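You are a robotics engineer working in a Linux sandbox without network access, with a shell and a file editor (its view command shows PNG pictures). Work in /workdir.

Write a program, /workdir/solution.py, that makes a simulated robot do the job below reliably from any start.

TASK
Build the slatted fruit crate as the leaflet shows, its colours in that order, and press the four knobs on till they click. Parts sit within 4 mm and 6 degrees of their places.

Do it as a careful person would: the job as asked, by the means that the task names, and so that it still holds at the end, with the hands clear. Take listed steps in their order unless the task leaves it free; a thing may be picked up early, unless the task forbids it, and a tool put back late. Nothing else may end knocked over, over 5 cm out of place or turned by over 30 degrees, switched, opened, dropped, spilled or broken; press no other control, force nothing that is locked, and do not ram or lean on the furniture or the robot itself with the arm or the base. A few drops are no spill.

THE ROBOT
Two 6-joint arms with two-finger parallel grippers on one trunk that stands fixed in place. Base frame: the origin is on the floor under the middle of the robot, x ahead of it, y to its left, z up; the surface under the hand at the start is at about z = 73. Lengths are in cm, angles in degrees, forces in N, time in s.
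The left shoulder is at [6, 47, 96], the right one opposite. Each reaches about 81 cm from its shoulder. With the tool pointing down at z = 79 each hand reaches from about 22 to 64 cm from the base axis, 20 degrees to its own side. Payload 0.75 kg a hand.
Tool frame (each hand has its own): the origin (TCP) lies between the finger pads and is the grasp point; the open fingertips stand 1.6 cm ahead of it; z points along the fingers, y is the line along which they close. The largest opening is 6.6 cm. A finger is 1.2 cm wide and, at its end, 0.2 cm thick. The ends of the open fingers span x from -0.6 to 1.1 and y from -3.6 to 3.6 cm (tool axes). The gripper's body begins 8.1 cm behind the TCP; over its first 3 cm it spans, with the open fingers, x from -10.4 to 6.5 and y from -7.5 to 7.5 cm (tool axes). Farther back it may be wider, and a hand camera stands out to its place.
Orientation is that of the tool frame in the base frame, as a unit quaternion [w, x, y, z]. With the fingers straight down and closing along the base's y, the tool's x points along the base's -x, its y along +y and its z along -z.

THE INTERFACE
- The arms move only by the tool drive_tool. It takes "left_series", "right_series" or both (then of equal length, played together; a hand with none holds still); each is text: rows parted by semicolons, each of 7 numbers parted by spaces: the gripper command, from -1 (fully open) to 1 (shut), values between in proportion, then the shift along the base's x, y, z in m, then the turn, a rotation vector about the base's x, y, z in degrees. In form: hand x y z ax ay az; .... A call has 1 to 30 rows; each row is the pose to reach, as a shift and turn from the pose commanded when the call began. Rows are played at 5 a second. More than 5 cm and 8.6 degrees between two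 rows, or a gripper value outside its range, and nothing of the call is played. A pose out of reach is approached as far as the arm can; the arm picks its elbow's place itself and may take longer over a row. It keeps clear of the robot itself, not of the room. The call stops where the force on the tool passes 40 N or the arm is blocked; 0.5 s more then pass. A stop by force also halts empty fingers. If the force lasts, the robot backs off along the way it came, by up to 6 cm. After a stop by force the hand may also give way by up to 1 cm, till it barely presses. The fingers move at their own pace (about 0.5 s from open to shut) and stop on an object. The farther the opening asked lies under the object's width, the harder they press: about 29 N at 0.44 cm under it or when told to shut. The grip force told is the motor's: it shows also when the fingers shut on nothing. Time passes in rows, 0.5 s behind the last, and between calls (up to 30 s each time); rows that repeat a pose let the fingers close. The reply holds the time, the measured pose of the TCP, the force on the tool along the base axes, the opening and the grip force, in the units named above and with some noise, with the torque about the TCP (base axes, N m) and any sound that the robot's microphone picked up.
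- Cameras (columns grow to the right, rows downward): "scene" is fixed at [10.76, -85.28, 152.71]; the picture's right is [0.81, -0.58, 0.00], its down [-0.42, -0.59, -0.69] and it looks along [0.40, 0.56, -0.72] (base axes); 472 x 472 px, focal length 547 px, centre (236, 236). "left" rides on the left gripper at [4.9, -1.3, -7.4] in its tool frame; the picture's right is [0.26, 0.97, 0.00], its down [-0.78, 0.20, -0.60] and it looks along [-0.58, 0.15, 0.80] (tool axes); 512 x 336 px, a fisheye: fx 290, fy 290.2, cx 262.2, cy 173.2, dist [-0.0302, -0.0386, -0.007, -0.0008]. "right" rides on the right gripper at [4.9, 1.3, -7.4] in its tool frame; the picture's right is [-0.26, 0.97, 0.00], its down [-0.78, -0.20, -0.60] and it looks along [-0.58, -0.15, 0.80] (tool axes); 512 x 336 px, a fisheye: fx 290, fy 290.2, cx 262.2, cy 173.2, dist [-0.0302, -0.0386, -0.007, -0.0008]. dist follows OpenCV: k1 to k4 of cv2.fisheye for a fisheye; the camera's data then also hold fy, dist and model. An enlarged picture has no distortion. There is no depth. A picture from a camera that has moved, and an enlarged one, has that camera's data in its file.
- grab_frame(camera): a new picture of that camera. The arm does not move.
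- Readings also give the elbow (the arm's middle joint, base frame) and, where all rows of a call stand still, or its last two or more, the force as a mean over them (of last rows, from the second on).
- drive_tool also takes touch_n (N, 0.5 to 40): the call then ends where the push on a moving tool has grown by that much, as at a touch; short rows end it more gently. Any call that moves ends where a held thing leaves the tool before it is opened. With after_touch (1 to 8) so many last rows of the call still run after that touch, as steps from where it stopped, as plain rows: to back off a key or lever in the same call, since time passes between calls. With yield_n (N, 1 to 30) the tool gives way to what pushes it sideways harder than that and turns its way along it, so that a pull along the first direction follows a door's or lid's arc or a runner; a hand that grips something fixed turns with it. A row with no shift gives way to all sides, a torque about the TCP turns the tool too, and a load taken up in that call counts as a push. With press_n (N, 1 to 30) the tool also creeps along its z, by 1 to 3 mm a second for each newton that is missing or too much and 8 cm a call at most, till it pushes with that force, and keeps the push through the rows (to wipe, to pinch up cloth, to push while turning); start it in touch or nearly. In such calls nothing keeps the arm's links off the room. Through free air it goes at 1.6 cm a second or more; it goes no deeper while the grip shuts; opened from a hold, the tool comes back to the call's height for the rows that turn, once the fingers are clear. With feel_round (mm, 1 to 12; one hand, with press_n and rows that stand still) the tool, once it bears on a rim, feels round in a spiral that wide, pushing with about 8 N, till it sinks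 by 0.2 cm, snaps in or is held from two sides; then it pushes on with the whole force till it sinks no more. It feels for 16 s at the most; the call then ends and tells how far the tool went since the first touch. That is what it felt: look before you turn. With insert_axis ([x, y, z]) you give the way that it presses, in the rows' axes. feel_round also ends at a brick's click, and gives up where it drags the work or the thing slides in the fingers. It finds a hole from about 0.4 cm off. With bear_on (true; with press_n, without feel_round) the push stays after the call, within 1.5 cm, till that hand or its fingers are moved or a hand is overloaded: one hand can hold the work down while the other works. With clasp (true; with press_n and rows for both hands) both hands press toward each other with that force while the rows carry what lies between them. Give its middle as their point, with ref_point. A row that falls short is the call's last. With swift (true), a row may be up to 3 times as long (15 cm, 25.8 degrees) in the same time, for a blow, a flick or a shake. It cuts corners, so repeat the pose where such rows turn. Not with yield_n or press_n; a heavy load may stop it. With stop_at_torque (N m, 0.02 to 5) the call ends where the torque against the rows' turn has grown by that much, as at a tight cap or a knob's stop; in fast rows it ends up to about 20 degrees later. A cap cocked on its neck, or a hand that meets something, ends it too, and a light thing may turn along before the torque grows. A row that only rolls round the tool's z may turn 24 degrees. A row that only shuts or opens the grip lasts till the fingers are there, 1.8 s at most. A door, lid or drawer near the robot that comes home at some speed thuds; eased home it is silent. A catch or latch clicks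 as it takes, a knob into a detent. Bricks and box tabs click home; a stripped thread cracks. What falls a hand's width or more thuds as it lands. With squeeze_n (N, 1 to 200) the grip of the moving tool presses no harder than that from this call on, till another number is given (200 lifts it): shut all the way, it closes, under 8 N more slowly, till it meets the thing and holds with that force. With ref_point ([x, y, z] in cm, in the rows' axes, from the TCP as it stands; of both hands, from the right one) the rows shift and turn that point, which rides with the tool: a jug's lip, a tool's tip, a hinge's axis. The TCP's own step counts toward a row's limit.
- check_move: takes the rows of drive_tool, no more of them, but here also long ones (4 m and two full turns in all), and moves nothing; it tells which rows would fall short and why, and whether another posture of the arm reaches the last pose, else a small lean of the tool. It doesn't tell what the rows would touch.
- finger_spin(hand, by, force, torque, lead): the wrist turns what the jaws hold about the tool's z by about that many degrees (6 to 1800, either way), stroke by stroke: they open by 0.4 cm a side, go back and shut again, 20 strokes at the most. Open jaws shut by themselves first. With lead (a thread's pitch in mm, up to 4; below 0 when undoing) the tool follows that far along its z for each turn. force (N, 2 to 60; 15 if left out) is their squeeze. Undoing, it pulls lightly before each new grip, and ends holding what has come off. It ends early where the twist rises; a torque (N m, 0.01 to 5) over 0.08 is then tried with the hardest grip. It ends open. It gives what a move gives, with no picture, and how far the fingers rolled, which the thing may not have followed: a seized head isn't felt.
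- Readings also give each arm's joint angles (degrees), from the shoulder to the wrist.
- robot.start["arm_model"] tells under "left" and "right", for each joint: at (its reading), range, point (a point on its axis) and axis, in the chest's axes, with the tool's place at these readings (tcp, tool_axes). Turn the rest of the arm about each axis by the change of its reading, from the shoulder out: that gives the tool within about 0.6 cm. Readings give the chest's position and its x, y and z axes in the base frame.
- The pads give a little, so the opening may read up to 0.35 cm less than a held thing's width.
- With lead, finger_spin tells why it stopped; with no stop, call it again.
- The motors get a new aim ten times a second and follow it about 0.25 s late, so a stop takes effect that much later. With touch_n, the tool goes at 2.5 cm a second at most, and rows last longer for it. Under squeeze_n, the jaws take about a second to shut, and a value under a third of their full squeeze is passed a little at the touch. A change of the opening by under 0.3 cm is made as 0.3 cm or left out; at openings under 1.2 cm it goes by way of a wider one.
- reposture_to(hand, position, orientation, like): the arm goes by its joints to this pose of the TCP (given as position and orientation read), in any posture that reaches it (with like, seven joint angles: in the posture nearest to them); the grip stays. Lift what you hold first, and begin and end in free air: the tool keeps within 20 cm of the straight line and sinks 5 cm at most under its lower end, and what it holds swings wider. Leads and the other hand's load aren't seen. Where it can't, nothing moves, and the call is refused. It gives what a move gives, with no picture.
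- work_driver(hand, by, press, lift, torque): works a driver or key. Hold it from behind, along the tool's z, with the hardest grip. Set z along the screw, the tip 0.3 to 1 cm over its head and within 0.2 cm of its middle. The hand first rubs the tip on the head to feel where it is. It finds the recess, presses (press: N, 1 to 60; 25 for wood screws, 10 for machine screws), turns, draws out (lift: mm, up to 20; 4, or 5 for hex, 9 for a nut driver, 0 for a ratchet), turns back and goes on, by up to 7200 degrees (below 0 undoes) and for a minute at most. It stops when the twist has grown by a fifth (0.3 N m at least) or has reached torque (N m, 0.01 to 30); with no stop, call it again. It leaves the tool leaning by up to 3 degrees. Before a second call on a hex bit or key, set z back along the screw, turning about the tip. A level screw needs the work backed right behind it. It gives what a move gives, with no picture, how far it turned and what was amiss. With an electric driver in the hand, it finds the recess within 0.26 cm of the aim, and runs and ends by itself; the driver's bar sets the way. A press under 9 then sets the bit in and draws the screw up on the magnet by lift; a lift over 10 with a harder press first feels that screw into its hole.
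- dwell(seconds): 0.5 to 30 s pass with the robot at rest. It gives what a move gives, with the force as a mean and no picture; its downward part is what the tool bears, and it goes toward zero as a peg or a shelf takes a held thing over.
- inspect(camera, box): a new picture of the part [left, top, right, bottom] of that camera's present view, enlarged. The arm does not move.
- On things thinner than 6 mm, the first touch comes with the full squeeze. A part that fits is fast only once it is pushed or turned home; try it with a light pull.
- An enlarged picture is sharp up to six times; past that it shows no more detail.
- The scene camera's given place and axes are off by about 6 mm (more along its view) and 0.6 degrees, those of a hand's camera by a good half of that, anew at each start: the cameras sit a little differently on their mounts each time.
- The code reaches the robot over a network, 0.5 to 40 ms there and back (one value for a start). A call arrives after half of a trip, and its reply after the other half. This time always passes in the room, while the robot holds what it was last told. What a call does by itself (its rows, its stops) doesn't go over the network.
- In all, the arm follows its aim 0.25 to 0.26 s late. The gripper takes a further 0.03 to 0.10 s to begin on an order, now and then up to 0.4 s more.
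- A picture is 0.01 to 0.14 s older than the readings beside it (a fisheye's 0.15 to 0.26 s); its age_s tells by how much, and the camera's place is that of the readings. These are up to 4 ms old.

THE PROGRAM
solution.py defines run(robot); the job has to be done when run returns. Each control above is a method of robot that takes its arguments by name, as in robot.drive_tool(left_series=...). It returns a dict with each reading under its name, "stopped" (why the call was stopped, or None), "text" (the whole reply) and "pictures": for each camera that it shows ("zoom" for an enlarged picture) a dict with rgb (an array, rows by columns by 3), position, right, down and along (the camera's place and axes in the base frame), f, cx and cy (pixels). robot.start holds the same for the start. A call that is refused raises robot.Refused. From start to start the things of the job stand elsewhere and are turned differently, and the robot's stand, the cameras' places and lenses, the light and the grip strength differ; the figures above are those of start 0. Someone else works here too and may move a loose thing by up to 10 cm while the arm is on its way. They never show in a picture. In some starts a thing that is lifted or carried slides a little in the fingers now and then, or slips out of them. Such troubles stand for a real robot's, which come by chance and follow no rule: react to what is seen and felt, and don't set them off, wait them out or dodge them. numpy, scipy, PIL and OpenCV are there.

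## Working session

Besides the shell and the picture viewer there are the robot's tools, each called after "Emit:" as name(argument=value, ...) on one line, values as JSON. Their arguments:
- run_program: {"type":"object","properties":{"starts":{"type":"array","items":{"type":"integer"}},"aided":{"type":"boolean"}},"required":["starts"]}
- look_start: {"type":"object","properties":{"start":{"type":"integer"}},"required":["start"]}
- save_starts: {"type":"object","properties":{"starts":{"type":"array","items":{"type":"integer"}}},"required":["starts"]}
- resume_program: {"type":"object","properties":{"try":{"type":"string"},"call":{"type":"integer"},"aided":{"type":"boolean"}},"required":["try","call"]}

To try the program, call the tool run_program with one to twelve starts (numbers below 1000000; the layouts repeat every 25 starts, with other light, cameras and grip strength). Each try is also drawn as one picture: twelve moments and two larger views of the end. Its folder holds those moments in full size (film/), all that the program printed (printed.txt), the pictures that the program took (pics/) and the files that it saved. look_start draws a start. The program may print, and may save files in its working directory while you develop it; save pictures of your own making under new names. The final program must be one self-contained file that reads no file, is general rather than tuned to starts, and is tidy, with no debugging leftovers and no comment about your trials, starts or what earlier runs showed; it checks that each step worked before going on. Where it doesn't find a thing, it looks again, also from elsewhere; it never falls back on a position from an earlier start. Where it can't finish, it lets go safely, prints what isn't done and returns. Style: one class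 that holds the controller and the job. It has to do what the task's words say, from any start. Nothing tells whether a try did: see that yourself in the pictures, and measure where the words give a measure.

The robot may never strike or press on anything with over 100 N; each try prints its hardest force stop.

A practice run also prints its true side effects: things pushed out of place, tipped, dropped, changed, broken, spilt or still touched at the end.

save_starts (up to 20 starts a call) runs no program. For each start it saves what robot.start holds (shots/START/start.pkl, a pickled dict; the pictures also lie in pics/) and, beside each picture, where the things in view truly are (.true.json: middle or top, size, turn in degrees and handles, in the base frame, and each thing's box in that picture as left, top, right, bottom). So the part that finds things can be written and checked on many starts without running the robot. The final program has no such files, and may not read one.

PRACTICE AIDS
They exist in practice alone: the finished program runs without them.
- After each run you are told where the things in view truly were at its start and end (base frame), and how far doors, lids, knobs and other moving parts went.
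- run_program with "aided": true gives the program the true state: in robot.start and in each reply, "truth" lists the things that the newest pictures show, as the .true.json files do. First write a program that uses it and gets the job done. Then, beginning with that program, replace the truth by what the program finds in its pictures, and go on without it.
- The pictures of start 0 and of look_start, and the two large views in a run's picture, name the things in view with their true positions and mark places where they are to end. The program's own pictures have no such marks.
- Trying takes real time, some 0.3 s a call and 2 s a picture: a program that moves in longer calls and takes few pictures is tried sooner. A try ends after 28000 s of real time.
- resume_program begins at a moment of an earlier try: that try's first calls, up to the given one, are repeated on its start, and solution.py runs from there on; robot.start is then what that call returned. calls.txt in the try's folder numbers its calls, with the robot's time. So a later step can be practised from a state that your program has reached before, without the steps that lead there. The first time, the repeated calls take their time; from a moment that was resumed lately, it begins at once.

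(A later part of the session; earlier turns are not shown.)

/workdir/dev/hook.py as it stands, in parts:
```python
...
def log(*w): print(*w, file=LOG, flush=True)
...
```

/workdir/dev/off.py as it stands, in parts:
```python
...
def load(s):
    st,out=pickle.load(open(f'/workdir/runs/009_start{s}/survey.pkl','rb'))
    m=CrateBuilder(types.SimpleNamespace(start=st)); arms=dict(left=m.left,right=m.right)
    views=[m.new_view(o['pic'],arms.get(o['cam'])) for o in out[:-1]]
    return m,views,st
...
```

```bash
cd /workdir && for x in "37 143" "26 860" "26 974" "39 484" "39 621"; do set -- $x; echo "=== $1 $2"; n=$(grep -n "^\[$2\] SETBACK" runs/023_start$1/log.txt | cut -d: -f1); sed -n "$((n-13)),$((n+3))p" runs/023_start$1/log.txt | cut -c1-170; done; grep -n "self.robot\." src/*.py | grep -v t_motion
```

```text
=== 37 143
[125 t172] study [ 27.94 -27.42  74.17] [0. 0. 1.] True
     lead z 86.37 err [-0.07  0.22 -0.56] [-1.07  2.52 -0.04] F [4.  2.  3.7]
     lead z 86.37 err [0.22 0.21 0.09] [-1.04 -0.07 -0.16] F [4.2 1.4 4.5]
     lead z 82.12 err [-0.31 -0.39 -0.47] [-0.71  0.17  0.48] F [-17.  -12.6   0.6]
   oriented with 2
[136 t185] study [ 65.09 -11.92  75.03] [0. 0. 1.] True
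[136 t185] survey 18 mat [ 47.67 -21.67] crate [ 51.59 -24.67] minq 0.69 built 0
[136 t185] pick right knob red [ 35.51 -25.67  74.99] roll 0 z [ 0.  0. -1.] off 0.0 cost 2.9
     lead z 81.44 err [ 0.35 -0.01  1.26] [ 0.93  1.89 -0.66] F [2.1 1.9 4.2]
   fit#0 knob loose q 0.94 n 28 d [-0.15  0.06  0.   -0.29  0.03 -0.15]
     lead z 79.14 err [-0.09  0.08  0.11] [-0.07  0.17 -0.27] F [3.  2.1 4.5]
     lead z 77.74 err [0.58 0.41 1.15] [ 1.01 -1.66 -0.11] F [-5.  -1.9 22.6]
   sink -> 2.95
[143] SETBACK the fingers missed the red knob part pick<move<place_crate<work<build<main<run<<module><_run_code<_run_modu
[143 t194] recover
   grip 4.9 4.9 0.0
     lead z 84.04 err [-0.08 -0.13 -0.66] [-0.49  0.54  0.31] F [-0.9  0.4 -6.5]
=== 26 860
   miss [ 0.04  0.01  0.07 -0.1   0.01  0.02]
[849 t938] pick right long pink [ 64.58 -17.03  74.59] roll -3 z [ 0.23  0.54 -0.81] off -1.2 cost 3.1
     lead z 81.06 err [-0.2  -0.15 -0.5 ] [-0.79  3.01  1.68] F [-20.2  -6.5   4. ]
   fit#140 long loose q 0.89 n 126 d [-0.05  0.03  0.02  1.48 -0.02  0.08]
     lead z 78.79 err [-0.23  0.12 -0.04] [0.09 0.08 0.18] F [6.6 1.9 3.3]
     lead z 77.39 err [ 0.02 -0.07  0.01] [-0.05 -0.08 -0.07] F [-10.9  -2.7   4. ]
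     lead z 76.49 err [ 0.04 -0.13 -0.01] [ 0.01 -0.1  -0.37] F [-12.   -4.3   4.7]
     lead z 75.99 err [-0.12  0.29 -0.02] [0.09 0.07 0.39] F [-21.3  -6.7   4.4]
     lead z 75.69 err [-0.02 -0.2  -0.12] [ 0.11  0.18 -0.02] F [-9.8 -2.6  4.9]
     lead z 75.59 err [0.22 0.18 0.23] [ 0.1  -0.35 -0.16] F [-21.   -6.6   5. ]
   sink -> 0.23
   grip 0 0.0 2.1
   grip 0 0.0 1.7
[860] SETBACK the fingers missed the pink long part pick<move<fetch<complete<work<build<main<run<<module><_run_code<_run_m
[860 t955] recover
   grip 3.6 3.6 0.1
     lead z 80.94 err [-0.45 -0.06 -1.52] [-0.45  1.61  0.07] F [14.5  5.4 -6.2]
=== 26 974
[963 t1099] survey 18 mat [ 46.33 -16.67] crate [ 37.9 -19.4] minq 0.65 built 11
[963 t1099] pick right long pink [ 65.64 -17.05  73.7 ] roll -0 z [ 0.24  0.54 -0.81] off -8.8 cost 5.0
     lead z 81.29 err [-0.15 -0.13 -0.21] [-1.24  3.27  0.17] F [16.3  2.4 -0.6]
   fit#141 long loose q 0.83 n 101 d [ 0.08  0.07 -0.04 -0.33 -0.17 -0.33]
     lead z 78.92 err [-0.26 -0.07 -0.16] [-0.12  0.34  0.54] F [16.9  2.6 -4.8]
     lead z 77.52 err [0.14 0.08 0.44] [ 0.08 -0.85 -0.51] F [-2.5 -1.2  3.5]
     lead z 76.62 err [-0.3   0.01 -0.23] [-0.08  0.65  0.06] F [-12.5  -1.3   4. ]
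     lead z 76.12 err [ 0.07 -0.09  0.01] [-0.01 -0.11 -0.1 ] F [-10.7  -2.1   4.1]
     lead z 75.82 err [0.06 0.04 0.09] [-0.01 -0.39 -0.04] F [-6.  -1.3  4.1]
     lead z 75.72 err [0.01 0.13 0.1 ] [ 0.26  0.07 -0.02] F [-17.4  -3.1   5.7]
   sink -> 0.10
   grip 0 2.67 4.8
   !reply {'stopped in row 1 (right hand)': 'the held thing left the tool; the commanded pose is now the measured one'}
[974] SETBACK the right arm stopped in row 1 (right hand): the held thing left the tool; the commanded pose is now the measured one play<grip<take_hold<pick<move<fetch<co
[974 t1118] recover
   grip 3.6 3.6 0.0
     lead z 81.36 err [-0.2  -0.02 -1.11] [ 0.08  0.7  -0.18] F [10.1  2.7 -5.3]
=== 39 484
     lead z 81.93 err [-0.08  0.05  0.74] [ 0.73 -0.49  0.07] F [2.  2.2 4.4]
   fit#64 short loose q 0.48 n 17 d [-0.   -0.05  0.    0.    0.    0.15]
   fit#65 short loose q 0.47 n 16 d [-0.   -0.05  0.    0.    0.    0.22]
   fit#66 short loose q 0.87 n 20 d [-0.12 -0.05 -0.03 -0.01  0.01  0.11]
     lead z 79.60 err [-0.36 -0.14 -0.1 ] [-0.73  0.32  0.1 ] F [-9.  -6.5  3.6]
     lead z 78.20 err [-0.03  0.07 -0.1 ] [ 0.14 -0.2   0.  ] F [-8.4 -5.4  3.4]
     lead z 77.30 err [ 0.    0.01 -0.07] [ 0.04  0.26 -0.11] F [-9.5 -6.6  4.5]
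     lead z 76.80 err [0.27 0.11 0.16] [ 0.15 -0.53  0.26] F [2.1 1.4 4.8]
     lead z 76.50 err [0.03 0.17 0.11] [ 0.42  0.06 -0.17] F [1.3 2.5 4.5]
     lead z 76.40 err [0.05 0.07 0.12] [-0.08 -0.17  0.36] F [-1.4 -0.1  6.2]
   sink -> 0.12
   grip 0 4.55 3.9
   grip 0 0.0 25.6
[484] SETBACK the fingers missed the wood short part pick<move<make_room<work<build<main<run<<module><_run_code<_run_module
[484 t560] recover
   grip 3.6 3.59 0.1
     lead z 81.54 err [-0.39 -0.32 -0.95] [-0.73  1.04 -0.08] F [-2.2 -2.3 -7. ]
=== 39 621
   fit#69 short loose q 0.95 n 49 d [-0.18  0.01 -0.02 -0.6  -0.11  0.31]
[610 t745] pick right long blue [32.56  8.74 74.22] roll -34 z [ 0.26  0.22 -0.94] off -7.7 cost 3.4
     lead z 81.13 err [ 0.36 -0.08  0.03] [-3.05 -0.86 -0.43] F [ 7.9 16.2 -3.2]
   fit#70 long loose q 0.87 n 123 d [ 0.06  0.07 -0.1   0.32 -0.27  0.  ]
     lead z 78.68 err [0.03 0.02 1.17] [ 0.36 -0.38 -0.27] F [1.2 3.6 4.6]
     lead z 77.28 err [-0.1  -0.11 -0.1 ] [ 0.12  0.06 -0.2 ] F [-2.3 -3.5  3.8]
     lead z 76.38 err [-0.12 -0.19 -0.4 ] [-0.12 -0.02 -0.05] F [-6.2 -9.5  4.8]
     lead z 75.88 err [-0.12 -0.02 -0.  ] [0.   0.12 0.14] F [ -7.  -13.5   3.4]
     lead z 75.58 err [0.14 0.22 0.11] [-0.1   0.01  0.27] F [ -8.2 -15.4   7.4]
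     lead z 75.48 err [0.23 0.27 0.22] [ 0.29 -0.25 -0.02] F [ 5.4 11.   0.5]
   sink -> 0.22
   grip 0 1.35 13.7
   grip 0 1.27 33.0
[621] SETBACK the fingers missed the blue long part pick<move<fetch<complete<work<build<main<run<<module><_run_code<_run_m
[621 t762] recover
   grip 3.6 3.59 0.0
     lead z 80.63 err [-0.05 -0.37 -0.99] [-1.25  0.31  0.  ] F [-2.8 -2.3 -6.8]
src/c_move.py:9:            self.now = self.robot.drive_tool(**{arm.hand + "_series": series}, **options)
src/d_see.py:21:        self.now = self.robot.dwell(seconds=0.5)
src/d_see.py:22:        return self.new_view(self.robot.grab_frame(camera=arm.hand)["pictures"][arm.hand], arm)
src/d_see.py:29:        reply = self.robot.inspect(camera=whole.camera, box=[left, top, left + side, top + side])
src/f_hand.py:5:        views, side = [], self.robot.start["pictures"]["scene"]["position"][1]
src/f_hand.py:17:        reply = self.robot.inspect(camera="scene", box=[left, top, left + 157, top + 157])
src/g_job.py:96:            except (Setback, self.robot.Refused):
src/g_job.py:108:            except (Setback, self.robot.Refused, ValueError, IndexError, cv2.error) as error:
```

```bash
cd /workdir && python - <<'EOF'
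import re,glob
rows=[]
for f in sorted(glob.glob('runs/023_*/log.txt')):
    L=open(f).read().split('\n')
    for i,l in enumerate(L):
        if '] pick ' in l:
            g=[]; F=None
            for k in L[i+1:i+20]:
                if k.startswith('[') : break
                if k.startswith('     lead') and not g: F=k.split('F')[-1]
                if k.startswith('   grip 0'): g.append(k.split()[2:])
            if len(g)>=1:
                rows.append((f[5:16],l[:95],F,g))
print(len(rows))
for r in rows:
    g=r[3]
    if len(g)<2 or abs(float(g[0][0])-float(g[1][0]))>0.25: print(r)
EOF
sed -n 1,60p src/d_see.py
```

```text
374
('023_start26', '[963 t1099] pick right long pink [ 65.64 -17.05  73.7 ] roll -0 z [ 0.24  0.54 -0.81] off -8.8 ', ' [-17.4  -3.1   5.7]', [['2.67', '4.8']])
('023_start26', '[1111 t1298] pick right long pink [ 65.28 -16.74  73.7 ] roll 0 z [ 0.23  0.54 -0.81] off -8.8 ', ' [-18.1  -3.2   5.5]', [['2.4', '3.0'], ['2.13', '33.3']])
('023_start36', '[602 t734] pick left long blue [64.32  5.35 74.57] roll 0 z [ 0.31 -0.68 -0.66] off 9.1 cost 5.', ' [-13.2   3.3   6.6]', [['2.35', '3.6'], ['2.08', '27.6']])
('023_start39', '[473 t545] pick right short wood [ 43.43 -21.91  74.6 ] roll -0 z [ 0.21  0.   -0.98] off 0.0 c', ' [-1.4 -0.1  6.2]', [['4.55', '3.9'], ['0.0', '25.6']])
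('023_start39', '[1314 t1534] pick right handle teal [ 57.76 -54.74  73.69] roll 0 z [ 0.  0. -1.] off -3.5 cost', ' [12.6 -2.  10.9]', [['2.39', '4.8'], ['2.11', '33.4']])
('023_start39', '[1349 t1573] pick right handle teal [ 39.96 -53.14  73.69] roll 0 z [ 0.  0. -1.] off 3.5 cost ', ' [ 4.  -3.3  9.4]', [['3.56', '3.2']])
('023_start39', '[1463 t1722] pick right handle teal [ 39.91 -53.2   73.71] roll 0 z [ 0.  0. -1.] off 3.5 cost ', ' [-6.   0.2  6.1]', [['2.16', '6.7']])
('023_start39', '[1497 t1755] pick right knob red [ 59.53 -33.36  75.02] roll 0 z [ 0.  0. -1.] off 0.0 cost 0.0', ' [-17.2  -4.    3.5]', [['2.21', '3.7']])
('023_start39', '[1553 t1802] pick right knob red [38.57 -2.24 75.12] roll 0 z [ 0.  0. -1.] off 0.0 cost 0.0', ' [-3.7 -4.7 -2.2]', [['2.24', '6.7']])
('023_start39', '[1610 t1856] pick right knob red [35.94 -6.81 74.95] roll 0 z [ 0.  0. -1.] off -0.0 cost 0.0', ' [ -9.  -12.2   3.3]', [['2.24', '4.6']])
('023_start39', '[1669 t1908] pick right knob red [ 60.88 -27.59  75.03] roll 0 z [ 0.1   0.14 -0.98] off -0.0 c', ' [-18.7  -6.7   3. ]', [['2.08', '6.8']])
('023_start40', '[1007 t1184] pick right short wood [ 53.22 -59.09  73.74] roll -0 z [ 0.  0. -1.] off -3.5 cost', ' [ 8.3 -4.2  9.9]', [['2.62', '2.9'], ['2.08', '33.1']])
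('023_start45', '[437 t520] pick left long blue [68.53 16.99 74.61] roll 0 z [ 0.29 -0.38 -0.88] off 8.7 cost 1.', ' [18.6 -2.8  8. ]', [['2.41', '6.4'], ['2.09', '28.7']])
    # Cameras

    @staticmethod
    def camera_frame(picture):
        axes = np.array([picture["right"], picture["down"], picture["along"]]).T
        return frame(turn(turn_of(axes)), picture["position"])

    def new_view(self, picture, arm, whole=None):
        """A picture with its camera's true pose; an enlarged one of a hand's camera refers to the whole one."""
        view = Record(rgb=picture["rgb"], arm=arm, camera=arm.hand if arm else "scene", dist=picture.get("dist"),
                      given=self.camera_frame(picture), centre=np.array([picture["cx"], picture["cy"]]),
                      focal=np.array([picture["f"], picture.get("fy") or picture["f"]]), masks=np.zeros((0, 6, 4)))
        if arm:
            view.q = whole.q if whole else self.joints(arm, view.given @ inverse(arm.mount))
            view.zoom = inverse(whole.given) @ view.given if whole else np.eye(4)
            view.opening = self.now[arm.hand + "_opening"]
        self.locate(view)
        return view

    def look(self, arm):
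        self.now = self.robot.dwell(seconds=0.5)
        return self.new_view(self.robot.grab_frame(camera=arm.hand)["pictures"][arm.hand], arm)

    def enlarge(self, whole, place, half):
        """An enlarged view of what lies within that many cm of a place."""
        size = np.array(whole.rgb.shape[1::-1])
        side = int(np.clip(2 * half * whole.focal[0] / length(place - whole.pose[:3, 3]), 60, 200))
        left, top = np.clip(np.int32(pixels(whole, place) - side / 2), 0, size - side).tolist()
        reply = self.robot.inspect(camera=whole.camera, box=[left, top, left + side, top + side])
        return self.new_view(reply["pictures"]["zoom"], whole.arm, whole)

    def locate(self, view):
        if view.arm is None:
            view.pose = self.scene_error @ view.given
            return
        view.tool = self.true_tool(view.arm, view.q)
        view.pose = view.tool @ view.arm.mount @ step_frame(view.arm.errors[6:12]) @ view.zoom
        view.masks = np.array([planes_of(finger(side, view.opening, 0.8)) for side in (-1, 1)]) @ inverse(view.tool)

    def colours(self, view, points):
        """The white-balanced colours at rows of points, and whether the picture holds them."""
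        spots = pixels(view, points).astype(np.float32)
        within = ((spots > 1) & (spots < np.array(view.rgb.shape[1::-1]) - 2)).all(-1)
        if view.dist is not None:
            within &= length((spots - view.centre) / view.focal) < 0.88
        colours = cv2.remap(view.rgb.astype(np.float32), spots, None, cv2.INTER_LINEAR)
        return colours * self.balance.get(view.camera, 1), within

    def balance_white(self, views):
        points = np.dstack([GRID[66:132:2, 110:320:2], np.full((33, 105), MAT)])
        self.balance = {}
        for camera in {view.camera for view in views}:
            seen = [self.colours(view, points) for view in views if view.camera == camera]
            colours = np.vstack([colours[within] for colours, within in seen])
            bright = colours[colours.min(1) >= np.percentile(colours.min(1), 75)]
            white = np.median(bright[bright.max(1) <= max(250, np.percentile(bright.max(1), 20))], 0)
            self.balance[camera] = (white.mean() / white).astype(np.float32)

    @staticmethod
    def find_holes(view):
```

```bash
cd /workdir && ls runs/023_start39/pics | wc -l; ls runs/023_start39/pics | grep png | sed -n '1,3p'; ls runs/023_start39/pics | grep png | awk -F_ '$1>470 && $1<500' | tr '\n' ' '; echo; grep -n "grab_frame\|inspect" runs/023_start39/calls.txt | awk -F: '$1>1345 && $1<1375'; cat dev/mont.py | head -20
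```

```text
820
000_left.png
000_right.png
000_scene.png
473_right.png 482_right.png 486_right.png 
1349:1349 1572.7 s grab_frame
1352:1352 1577.4 s grab_frame
1367:1367 1597.4 s grab_frame
1370:1370 1601.3 s grab_frame
1373:1373 1607.3 s grab_frame
import sys,glob
from PIL import Image, ImageDraw
# usage: mont.py out cols cell files...
out=sys.argv[1]; cols=int(sys.argv[2]); cell=int(sys.argv[3]); fs=sys.argv[4:]
ims=[]
for f in fs:
    im=Image.open(f).convert('RGB'); s=cell/max(im.size); im=im.resize((int(im.width*s),int(im.height*s)),Image.LANCZOS)
    ImageDraw.Draw(im).text((2,2),f.split('/')[-1][:-4],fill=(255,255,0)); ims.append(im)
rows=[ims[i:i+cols] for i in range(0,len(ims),cols)]
hs=[max(i.height for i in r) for r in rows]
W=Image.new('RGB',(cell*cols,sum(hs))); y=0
for r,h in zip(rows,hs):
    for j,im in enumerate(r): W.paste(im,(j*cell,y))
    y+=h
W.save(out)
```

```bash
cd /workdir && ls runs/023_start39/pics | grep png | sort -n | tail -12 | tr '\n' ' '; python - <<'EOF'
import re
L=[l.split() for l in open('/workdir/runs/023_start39/calls.txt')]
print(L[:3], len(L))
for target in (476,613,1352):
    print(target, sum(1 for l in L if l[0].isdigit() and int(l[0])<=target and l[3] in('grab_frame','inspect')))
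EOF
ls runs/023_start39/pics | grep png | awk -F_ '($1>465 && $1<490)||($1>1345 && $1<1372)||($1>608 && $1<625)' | tr '\n' ' '
```

```text
1749_right.png 1750_zoom.png 1754_right.png 1755_zoom.png 1766_right.png 1767_zoom.png 1771_right.png 1772_zoom.png 1775_right.png 1776_zoom.png 1793_right.png 1794_zoom.png [['1', '0.8', 's', 'drive_tool'], ['2', '1.7', 's', 'drive_tool'], ['3', '2.5', 's', 'drive_tool']] 1732
476 116
613 166
1352 300
1354_right.png 1358_right.png 1368_right.png 469_right.png 473_right.png 482_right.png 486_right.png 610_right.png 611_zoom.png 614_right.png 615_zoom.png 619_right.png 620_zoom.png 623_right.png 624_zoom.png 
```

```bash
cd /workdir/runs/023_start39/pics && ls | grep png | sort -n | awk -F_ '($1>1368 && $1<1420)' | tr '\n' ' '; python - <<'EOF'
import json,glob,os
for f in sorted(glob.glob('*_right.json'),key=lambda f:int(f.split('_')[0])):
    d=json.load(open(f)); p=d['position']; n=int(f.split('_')[0])
    if (1340<n<1420) or (465<n<510): print(n,[round(x,1) for x in p])
EOF
```

```text
1375_right.png 1378_right.png 1390_right.png 1394_right.png 1404_right.png 1410_right.png 1413_right.png 469 [34.5, -15.2, 95.7]
473 [34.5, -15.2, 99.5]
482 [34.3, -15.3, 95.6]
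486 [34.1, -15.0, 99.2]
502 [34.1, -15.1, 95.1]
1341 [43.4, -12.3, 87.4]
1354 [43.0, -12.7, 85.7]
1358 [34.2, -38.6, 99.5]
1368 [34.6, -38.5, 94.6]
1375 [34.1, -38.3, 99.0]
1378 [49.3, -55.4, 87.5]
1390 [48.9, -55.7, 85.2]
1394 [34.4, -16.2, 100.3]
1404 [34.6, -16.2, 95.5]
1410 [34.5, -16.4, 99.5]
1413 [34.7, -46.3, 88.7]
```

```bash
cd /workdir/runs/023_start39/pics && python - <<'EOF'
import json,glob,os
for f in sorted(glob.glob('*_right.json'),key=lambda f:int(f.split('_')[0])):
    d=json.load(open(f)); p=d['position']; n=int(f.split('_')[0])
    if (1410<n<1450) or (500<n<560): print(n,[round(x,1) for x in p])
EOF
```

```text
502 [34.1, -15.1, 95.1]
514 [34.0, -15.3, 98.2]
517 [37.0, -21.1, 88.7]
549 [23.7, -9.2, 108.7]
1413 [34.7, -46.3, 88.7]
1445 [23.4, -8.9, 108.3]
```

```bash
cd /workdir/runs/023_start39/pics && ls | grep png | sort -n | awk -F_ '($1>1413 && $1<1480)||($1>517 && $1<580)' | tr '\n' ' '; python /workdir/dev/mont.py /tmp/m.png 2 700 1413_right.png 517_right.png 1445_right.png 549_right.png
```

```text
532_left.png 535_left.png 538_left.png 541_left.png 544_left.png 549_right.png 550_zoom.png 551_zoom.png 552_zoom.png 553_zoom.png 554_zoom.png 555_zoom.png 556_zoom.png 557_zoom.png 558_zoom.png 561_right.png 564_right.png 567_right.png 570_right.png 573_right.png 576_right.png 1429_left.png 1432_left.png 1435_left.png 1438_left.png 1441_left.png 1445_right.png 1446_zoom.png 1447_zoom.png 1448_zoom.png 1449_zoom.png 1450_zoom.png 1451_zoom.png 1452_zoom.png 1453_zoom.png 1454_zoom.png 1457_right.png 1460_right.png 1463_right.png 1466_right.png 1469_right.png 1472_right.png 1475_right.png 1478_right.png 1479_zoom.png 
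```

View /tmp/m.png

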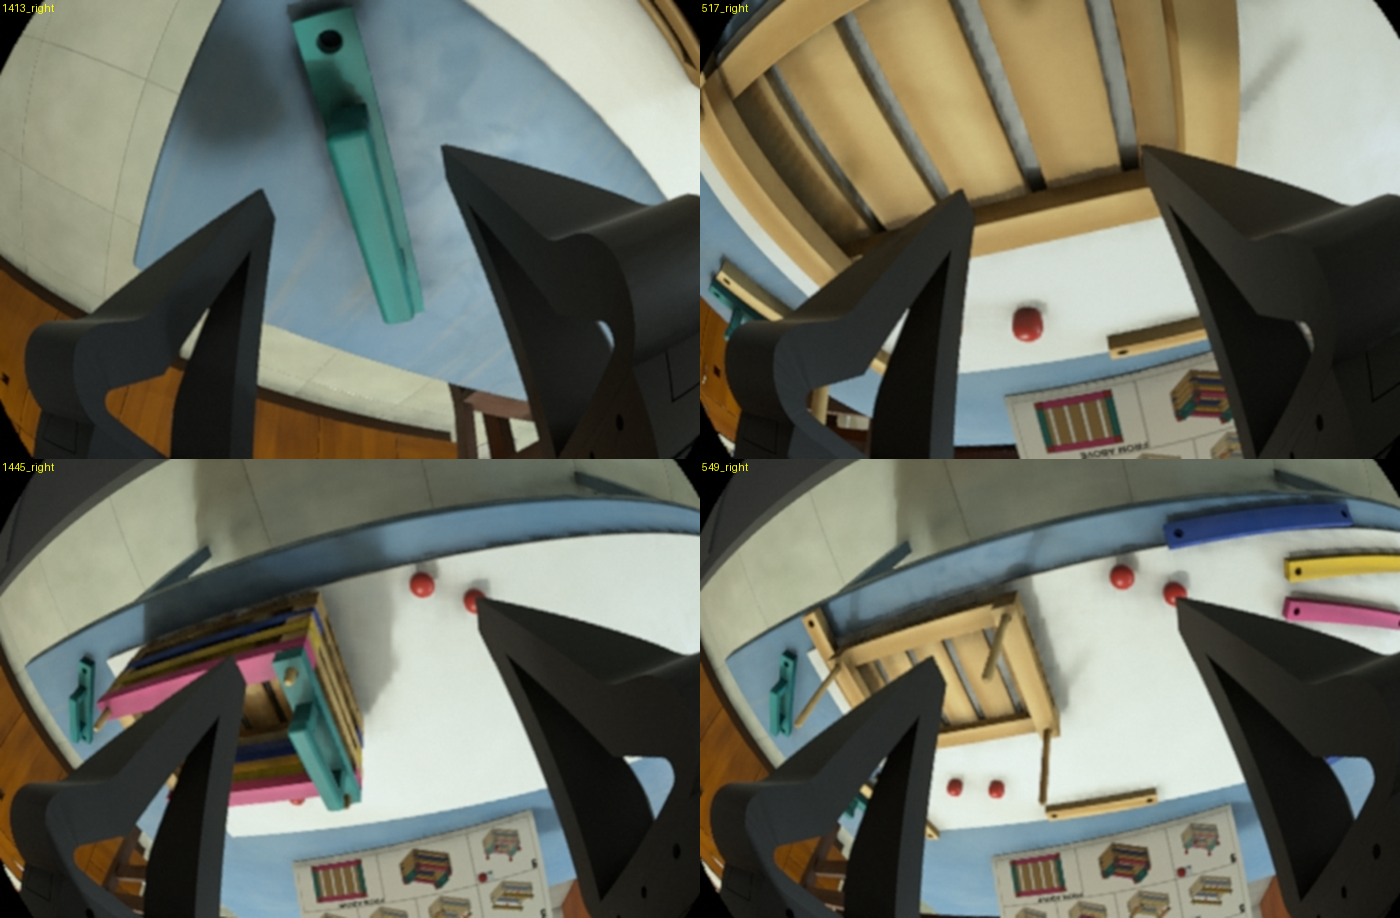

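```bash
cd /workdir && grep -v "^  " runs/023_start39/log.txt | cut -c1-170 | sed -n 1,60p
```

```text
[0 t0] recover
[101 t137] study [35.92 -6.81 74.94] [0. 0. 1.] True
[114 t157] study [ 39.73 -15.51  75.02] [0. 0. 1.] True
[127 t177] study [ 44.53 -12.74  75.08] [0. 0. 1.] True
[140 t198] study [ 50.24 -36.8   75.06] [0. 0. 1.] True
[140 t198] survey 18 mat [52. -5.] crate [55.21 -6.08] minq 0.75 built 0
[140 t198] pick right short wood [ 43.64 -33.12  74.6 ] roll 0 z [ 0.  0. -1.] off 0.4 cost 3.5
[154 t215] put [ 56.89 -49.92  74.85] [ 0. -0. -1.]
[163 t224] pick right handle teal [ 61.7  -32.76  74.6 ] roll -0 z [ 0.21  0.   -0.98] off 0.1 cost 3.7
[177 t238] put [ 58.02 -54.48  75.17] [ 0.18  0.06 -0.98]
[186 t247] pick right short wood [ 40.35 -28.19  74.6 ] roll -0 z [ 0.21  0.01 -0.98] off 0.1 cost 3.7
[200 t263] put [ 62.39 -38.02  75.92] [ 0.2  -0.   -0.98]
[209 t272] pick right handle teal [ 60.2  -27.41  74.59] roll -0 z [ 0.  0. -1.] off 2.6 cost 5.2
[224 t288] put [ 38.25 -51.24  74.97] [-0.01  0.03 -1.  ]
[233 t298] pick right knob red [ 50.24 -36.8   75.06] roll 0 z [ 0.  0. -1.] off 0.0 cost 2.7
[249 t314] put [ 58.88 -33.13  75.79] [-0. -0. -1.]
[269 t339] study [ 59.51 -33.31  75.02] [0. 0. 1.] True
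[269 t339] pick right knob red [ 39.73 -15.51  75.02] roll 0 z [ 0.  0. -1.] off 0.0 cost 3.4
[286 t362] put [37.91 -2.14 76.02] [-0.  0. -1.]
[305 t381] study [38.53 -2.28 75.04] [0. 0. 1.] True
[305 t381] pick right knob red [ 44.53 -12.74  75.08] roll 0 z [ 0.25  0.06 -0.97] off 0.0 cost 3.7
[321 t397] put [ 61.06 -27.41  76.07] [ 0.07  0.25 -0.97]
[340 t419] study [ 60.85 -27.59  75.04] [0. 0. 1.] True
[340 t419] pull [55.21 -6.08] [ 43.5 -26. ] 90 90 [1.95 6.8  2.67] [ 0.34  0.   -0.94]
[362 t442] pick right short wood [ 62.31 -38.    74.54] roll -1 z [ 0.  0. -1.] off -3.5 cost 1.3
[376 t461] thread [-9.8   0.    2.75]
[402 t483] settle short wood 
[402 t483] pick right short wood [ 39.99 -45.99  74.41] roll -3 z [ 0.  0. -1.] off 3.6 cost 1.3
[416 t498] thread [9.8  0.   2.75]
[473 t545] settle short wood 
[473 t545] pick right short wood [ 43.43 -21.91  74.6 ] roll -0 z [ 0.21  0.   -0.98] off 0.0 cost 7.2
[484] SETBACK the fingers missed the wood short part pick<move<make_room<work<build<main<run<<module><_run_code<_run_module
[484 t560] recover
[549 t663] study [35.93 -6.8  74.95] [0. 0. 1.] True
[562 t679] study [38.55 -2.25 75.04] [0. 0. 1.] True
[574 t694] study [ 60.83 -27.57  75.01] [0. 0. 1.] True
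[586 t708] study [ 59.52 -33.32  75.04] [0. 0. 1.] True
[586 t708] survey 18 mat [52. -5.] crate [ 43.32 -27.27] minq 0.77 built 2
[586 t708] pick right short wood [ 38.18 -39.74  74.62] roll 0 z [ 0.    0.28 -0.96] off -5.9 cost 7.8
[600 t726] put [41.63 -8.03 75.78] [-0.01  0.04 -1.  ]
[610 t745] pick right long blue [32.56  8.74 74.22] roll -34 z [ 0.26  0.22 -0.94] off -7.7 cost 3.4
[621] SETBACK the fingers missed the blue long part pick<move<fetch<complete<work<build<main<run<<module><_run_code<_run_m
[621 t762] recover
[719 t892] study [38.55 -2.24 75.06] [0. 0. 1.] True
[732 t909] study [35.95 -6.81 74.96] [0. 0. 1.] True
[745 t927] study [ 60.88 -27.59  75.01] [0. 0. 1.] True
[757 t940] study [ 59.53 -33.33  75.05] [0. 0. 1.] True
[757 t940] survey 18 mat [52. -5.] crate [ 43.37 -27.3 ] minq 0.53 built 2
[757 t940] pick left long blue [33.1   9.6  74.12] roll 82 z [ 0.  0. -1.] off 0.4 cost 3.0
[772 t965] put [55.07  3.65 76.39] [ 0.2  -0.68 -0.7 ]
[782 t976] pick right long blue [54.91  3.14 74.52] roll 0 z [ 0.33  0.09 -0.94] off -7.0 cost 2.9
[797 t996] thread [ 0.   -6.8   4.15]
[822 t1018] settle long blue 
[822 t1018] pick left long blue [67.04 26.86 74.59] roll 0 z [ 0.13  0.04 -0.99] off 4.8 cost 7.3
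[837 t1036] put [50.38  8.17 76.53] [ 0.01 -0.03 -1.  ]
[846 t1046] pick right long blue [46.06  7.12 74.58] roll 0 z [ 0.33  0.09 -0.94] off -7.0 cost 1.9
[861 t1065] thread [0.   6.8  4.15]
[887 t1090] settle long blue 
[887 t1090] pick right short wood [ 63.6  -43.58  74.64] roll -0 z [ 0.  0. -1.] off -3.5 cost 0.4
[901 t1108] thread [-9.8   0.    5.55]
```

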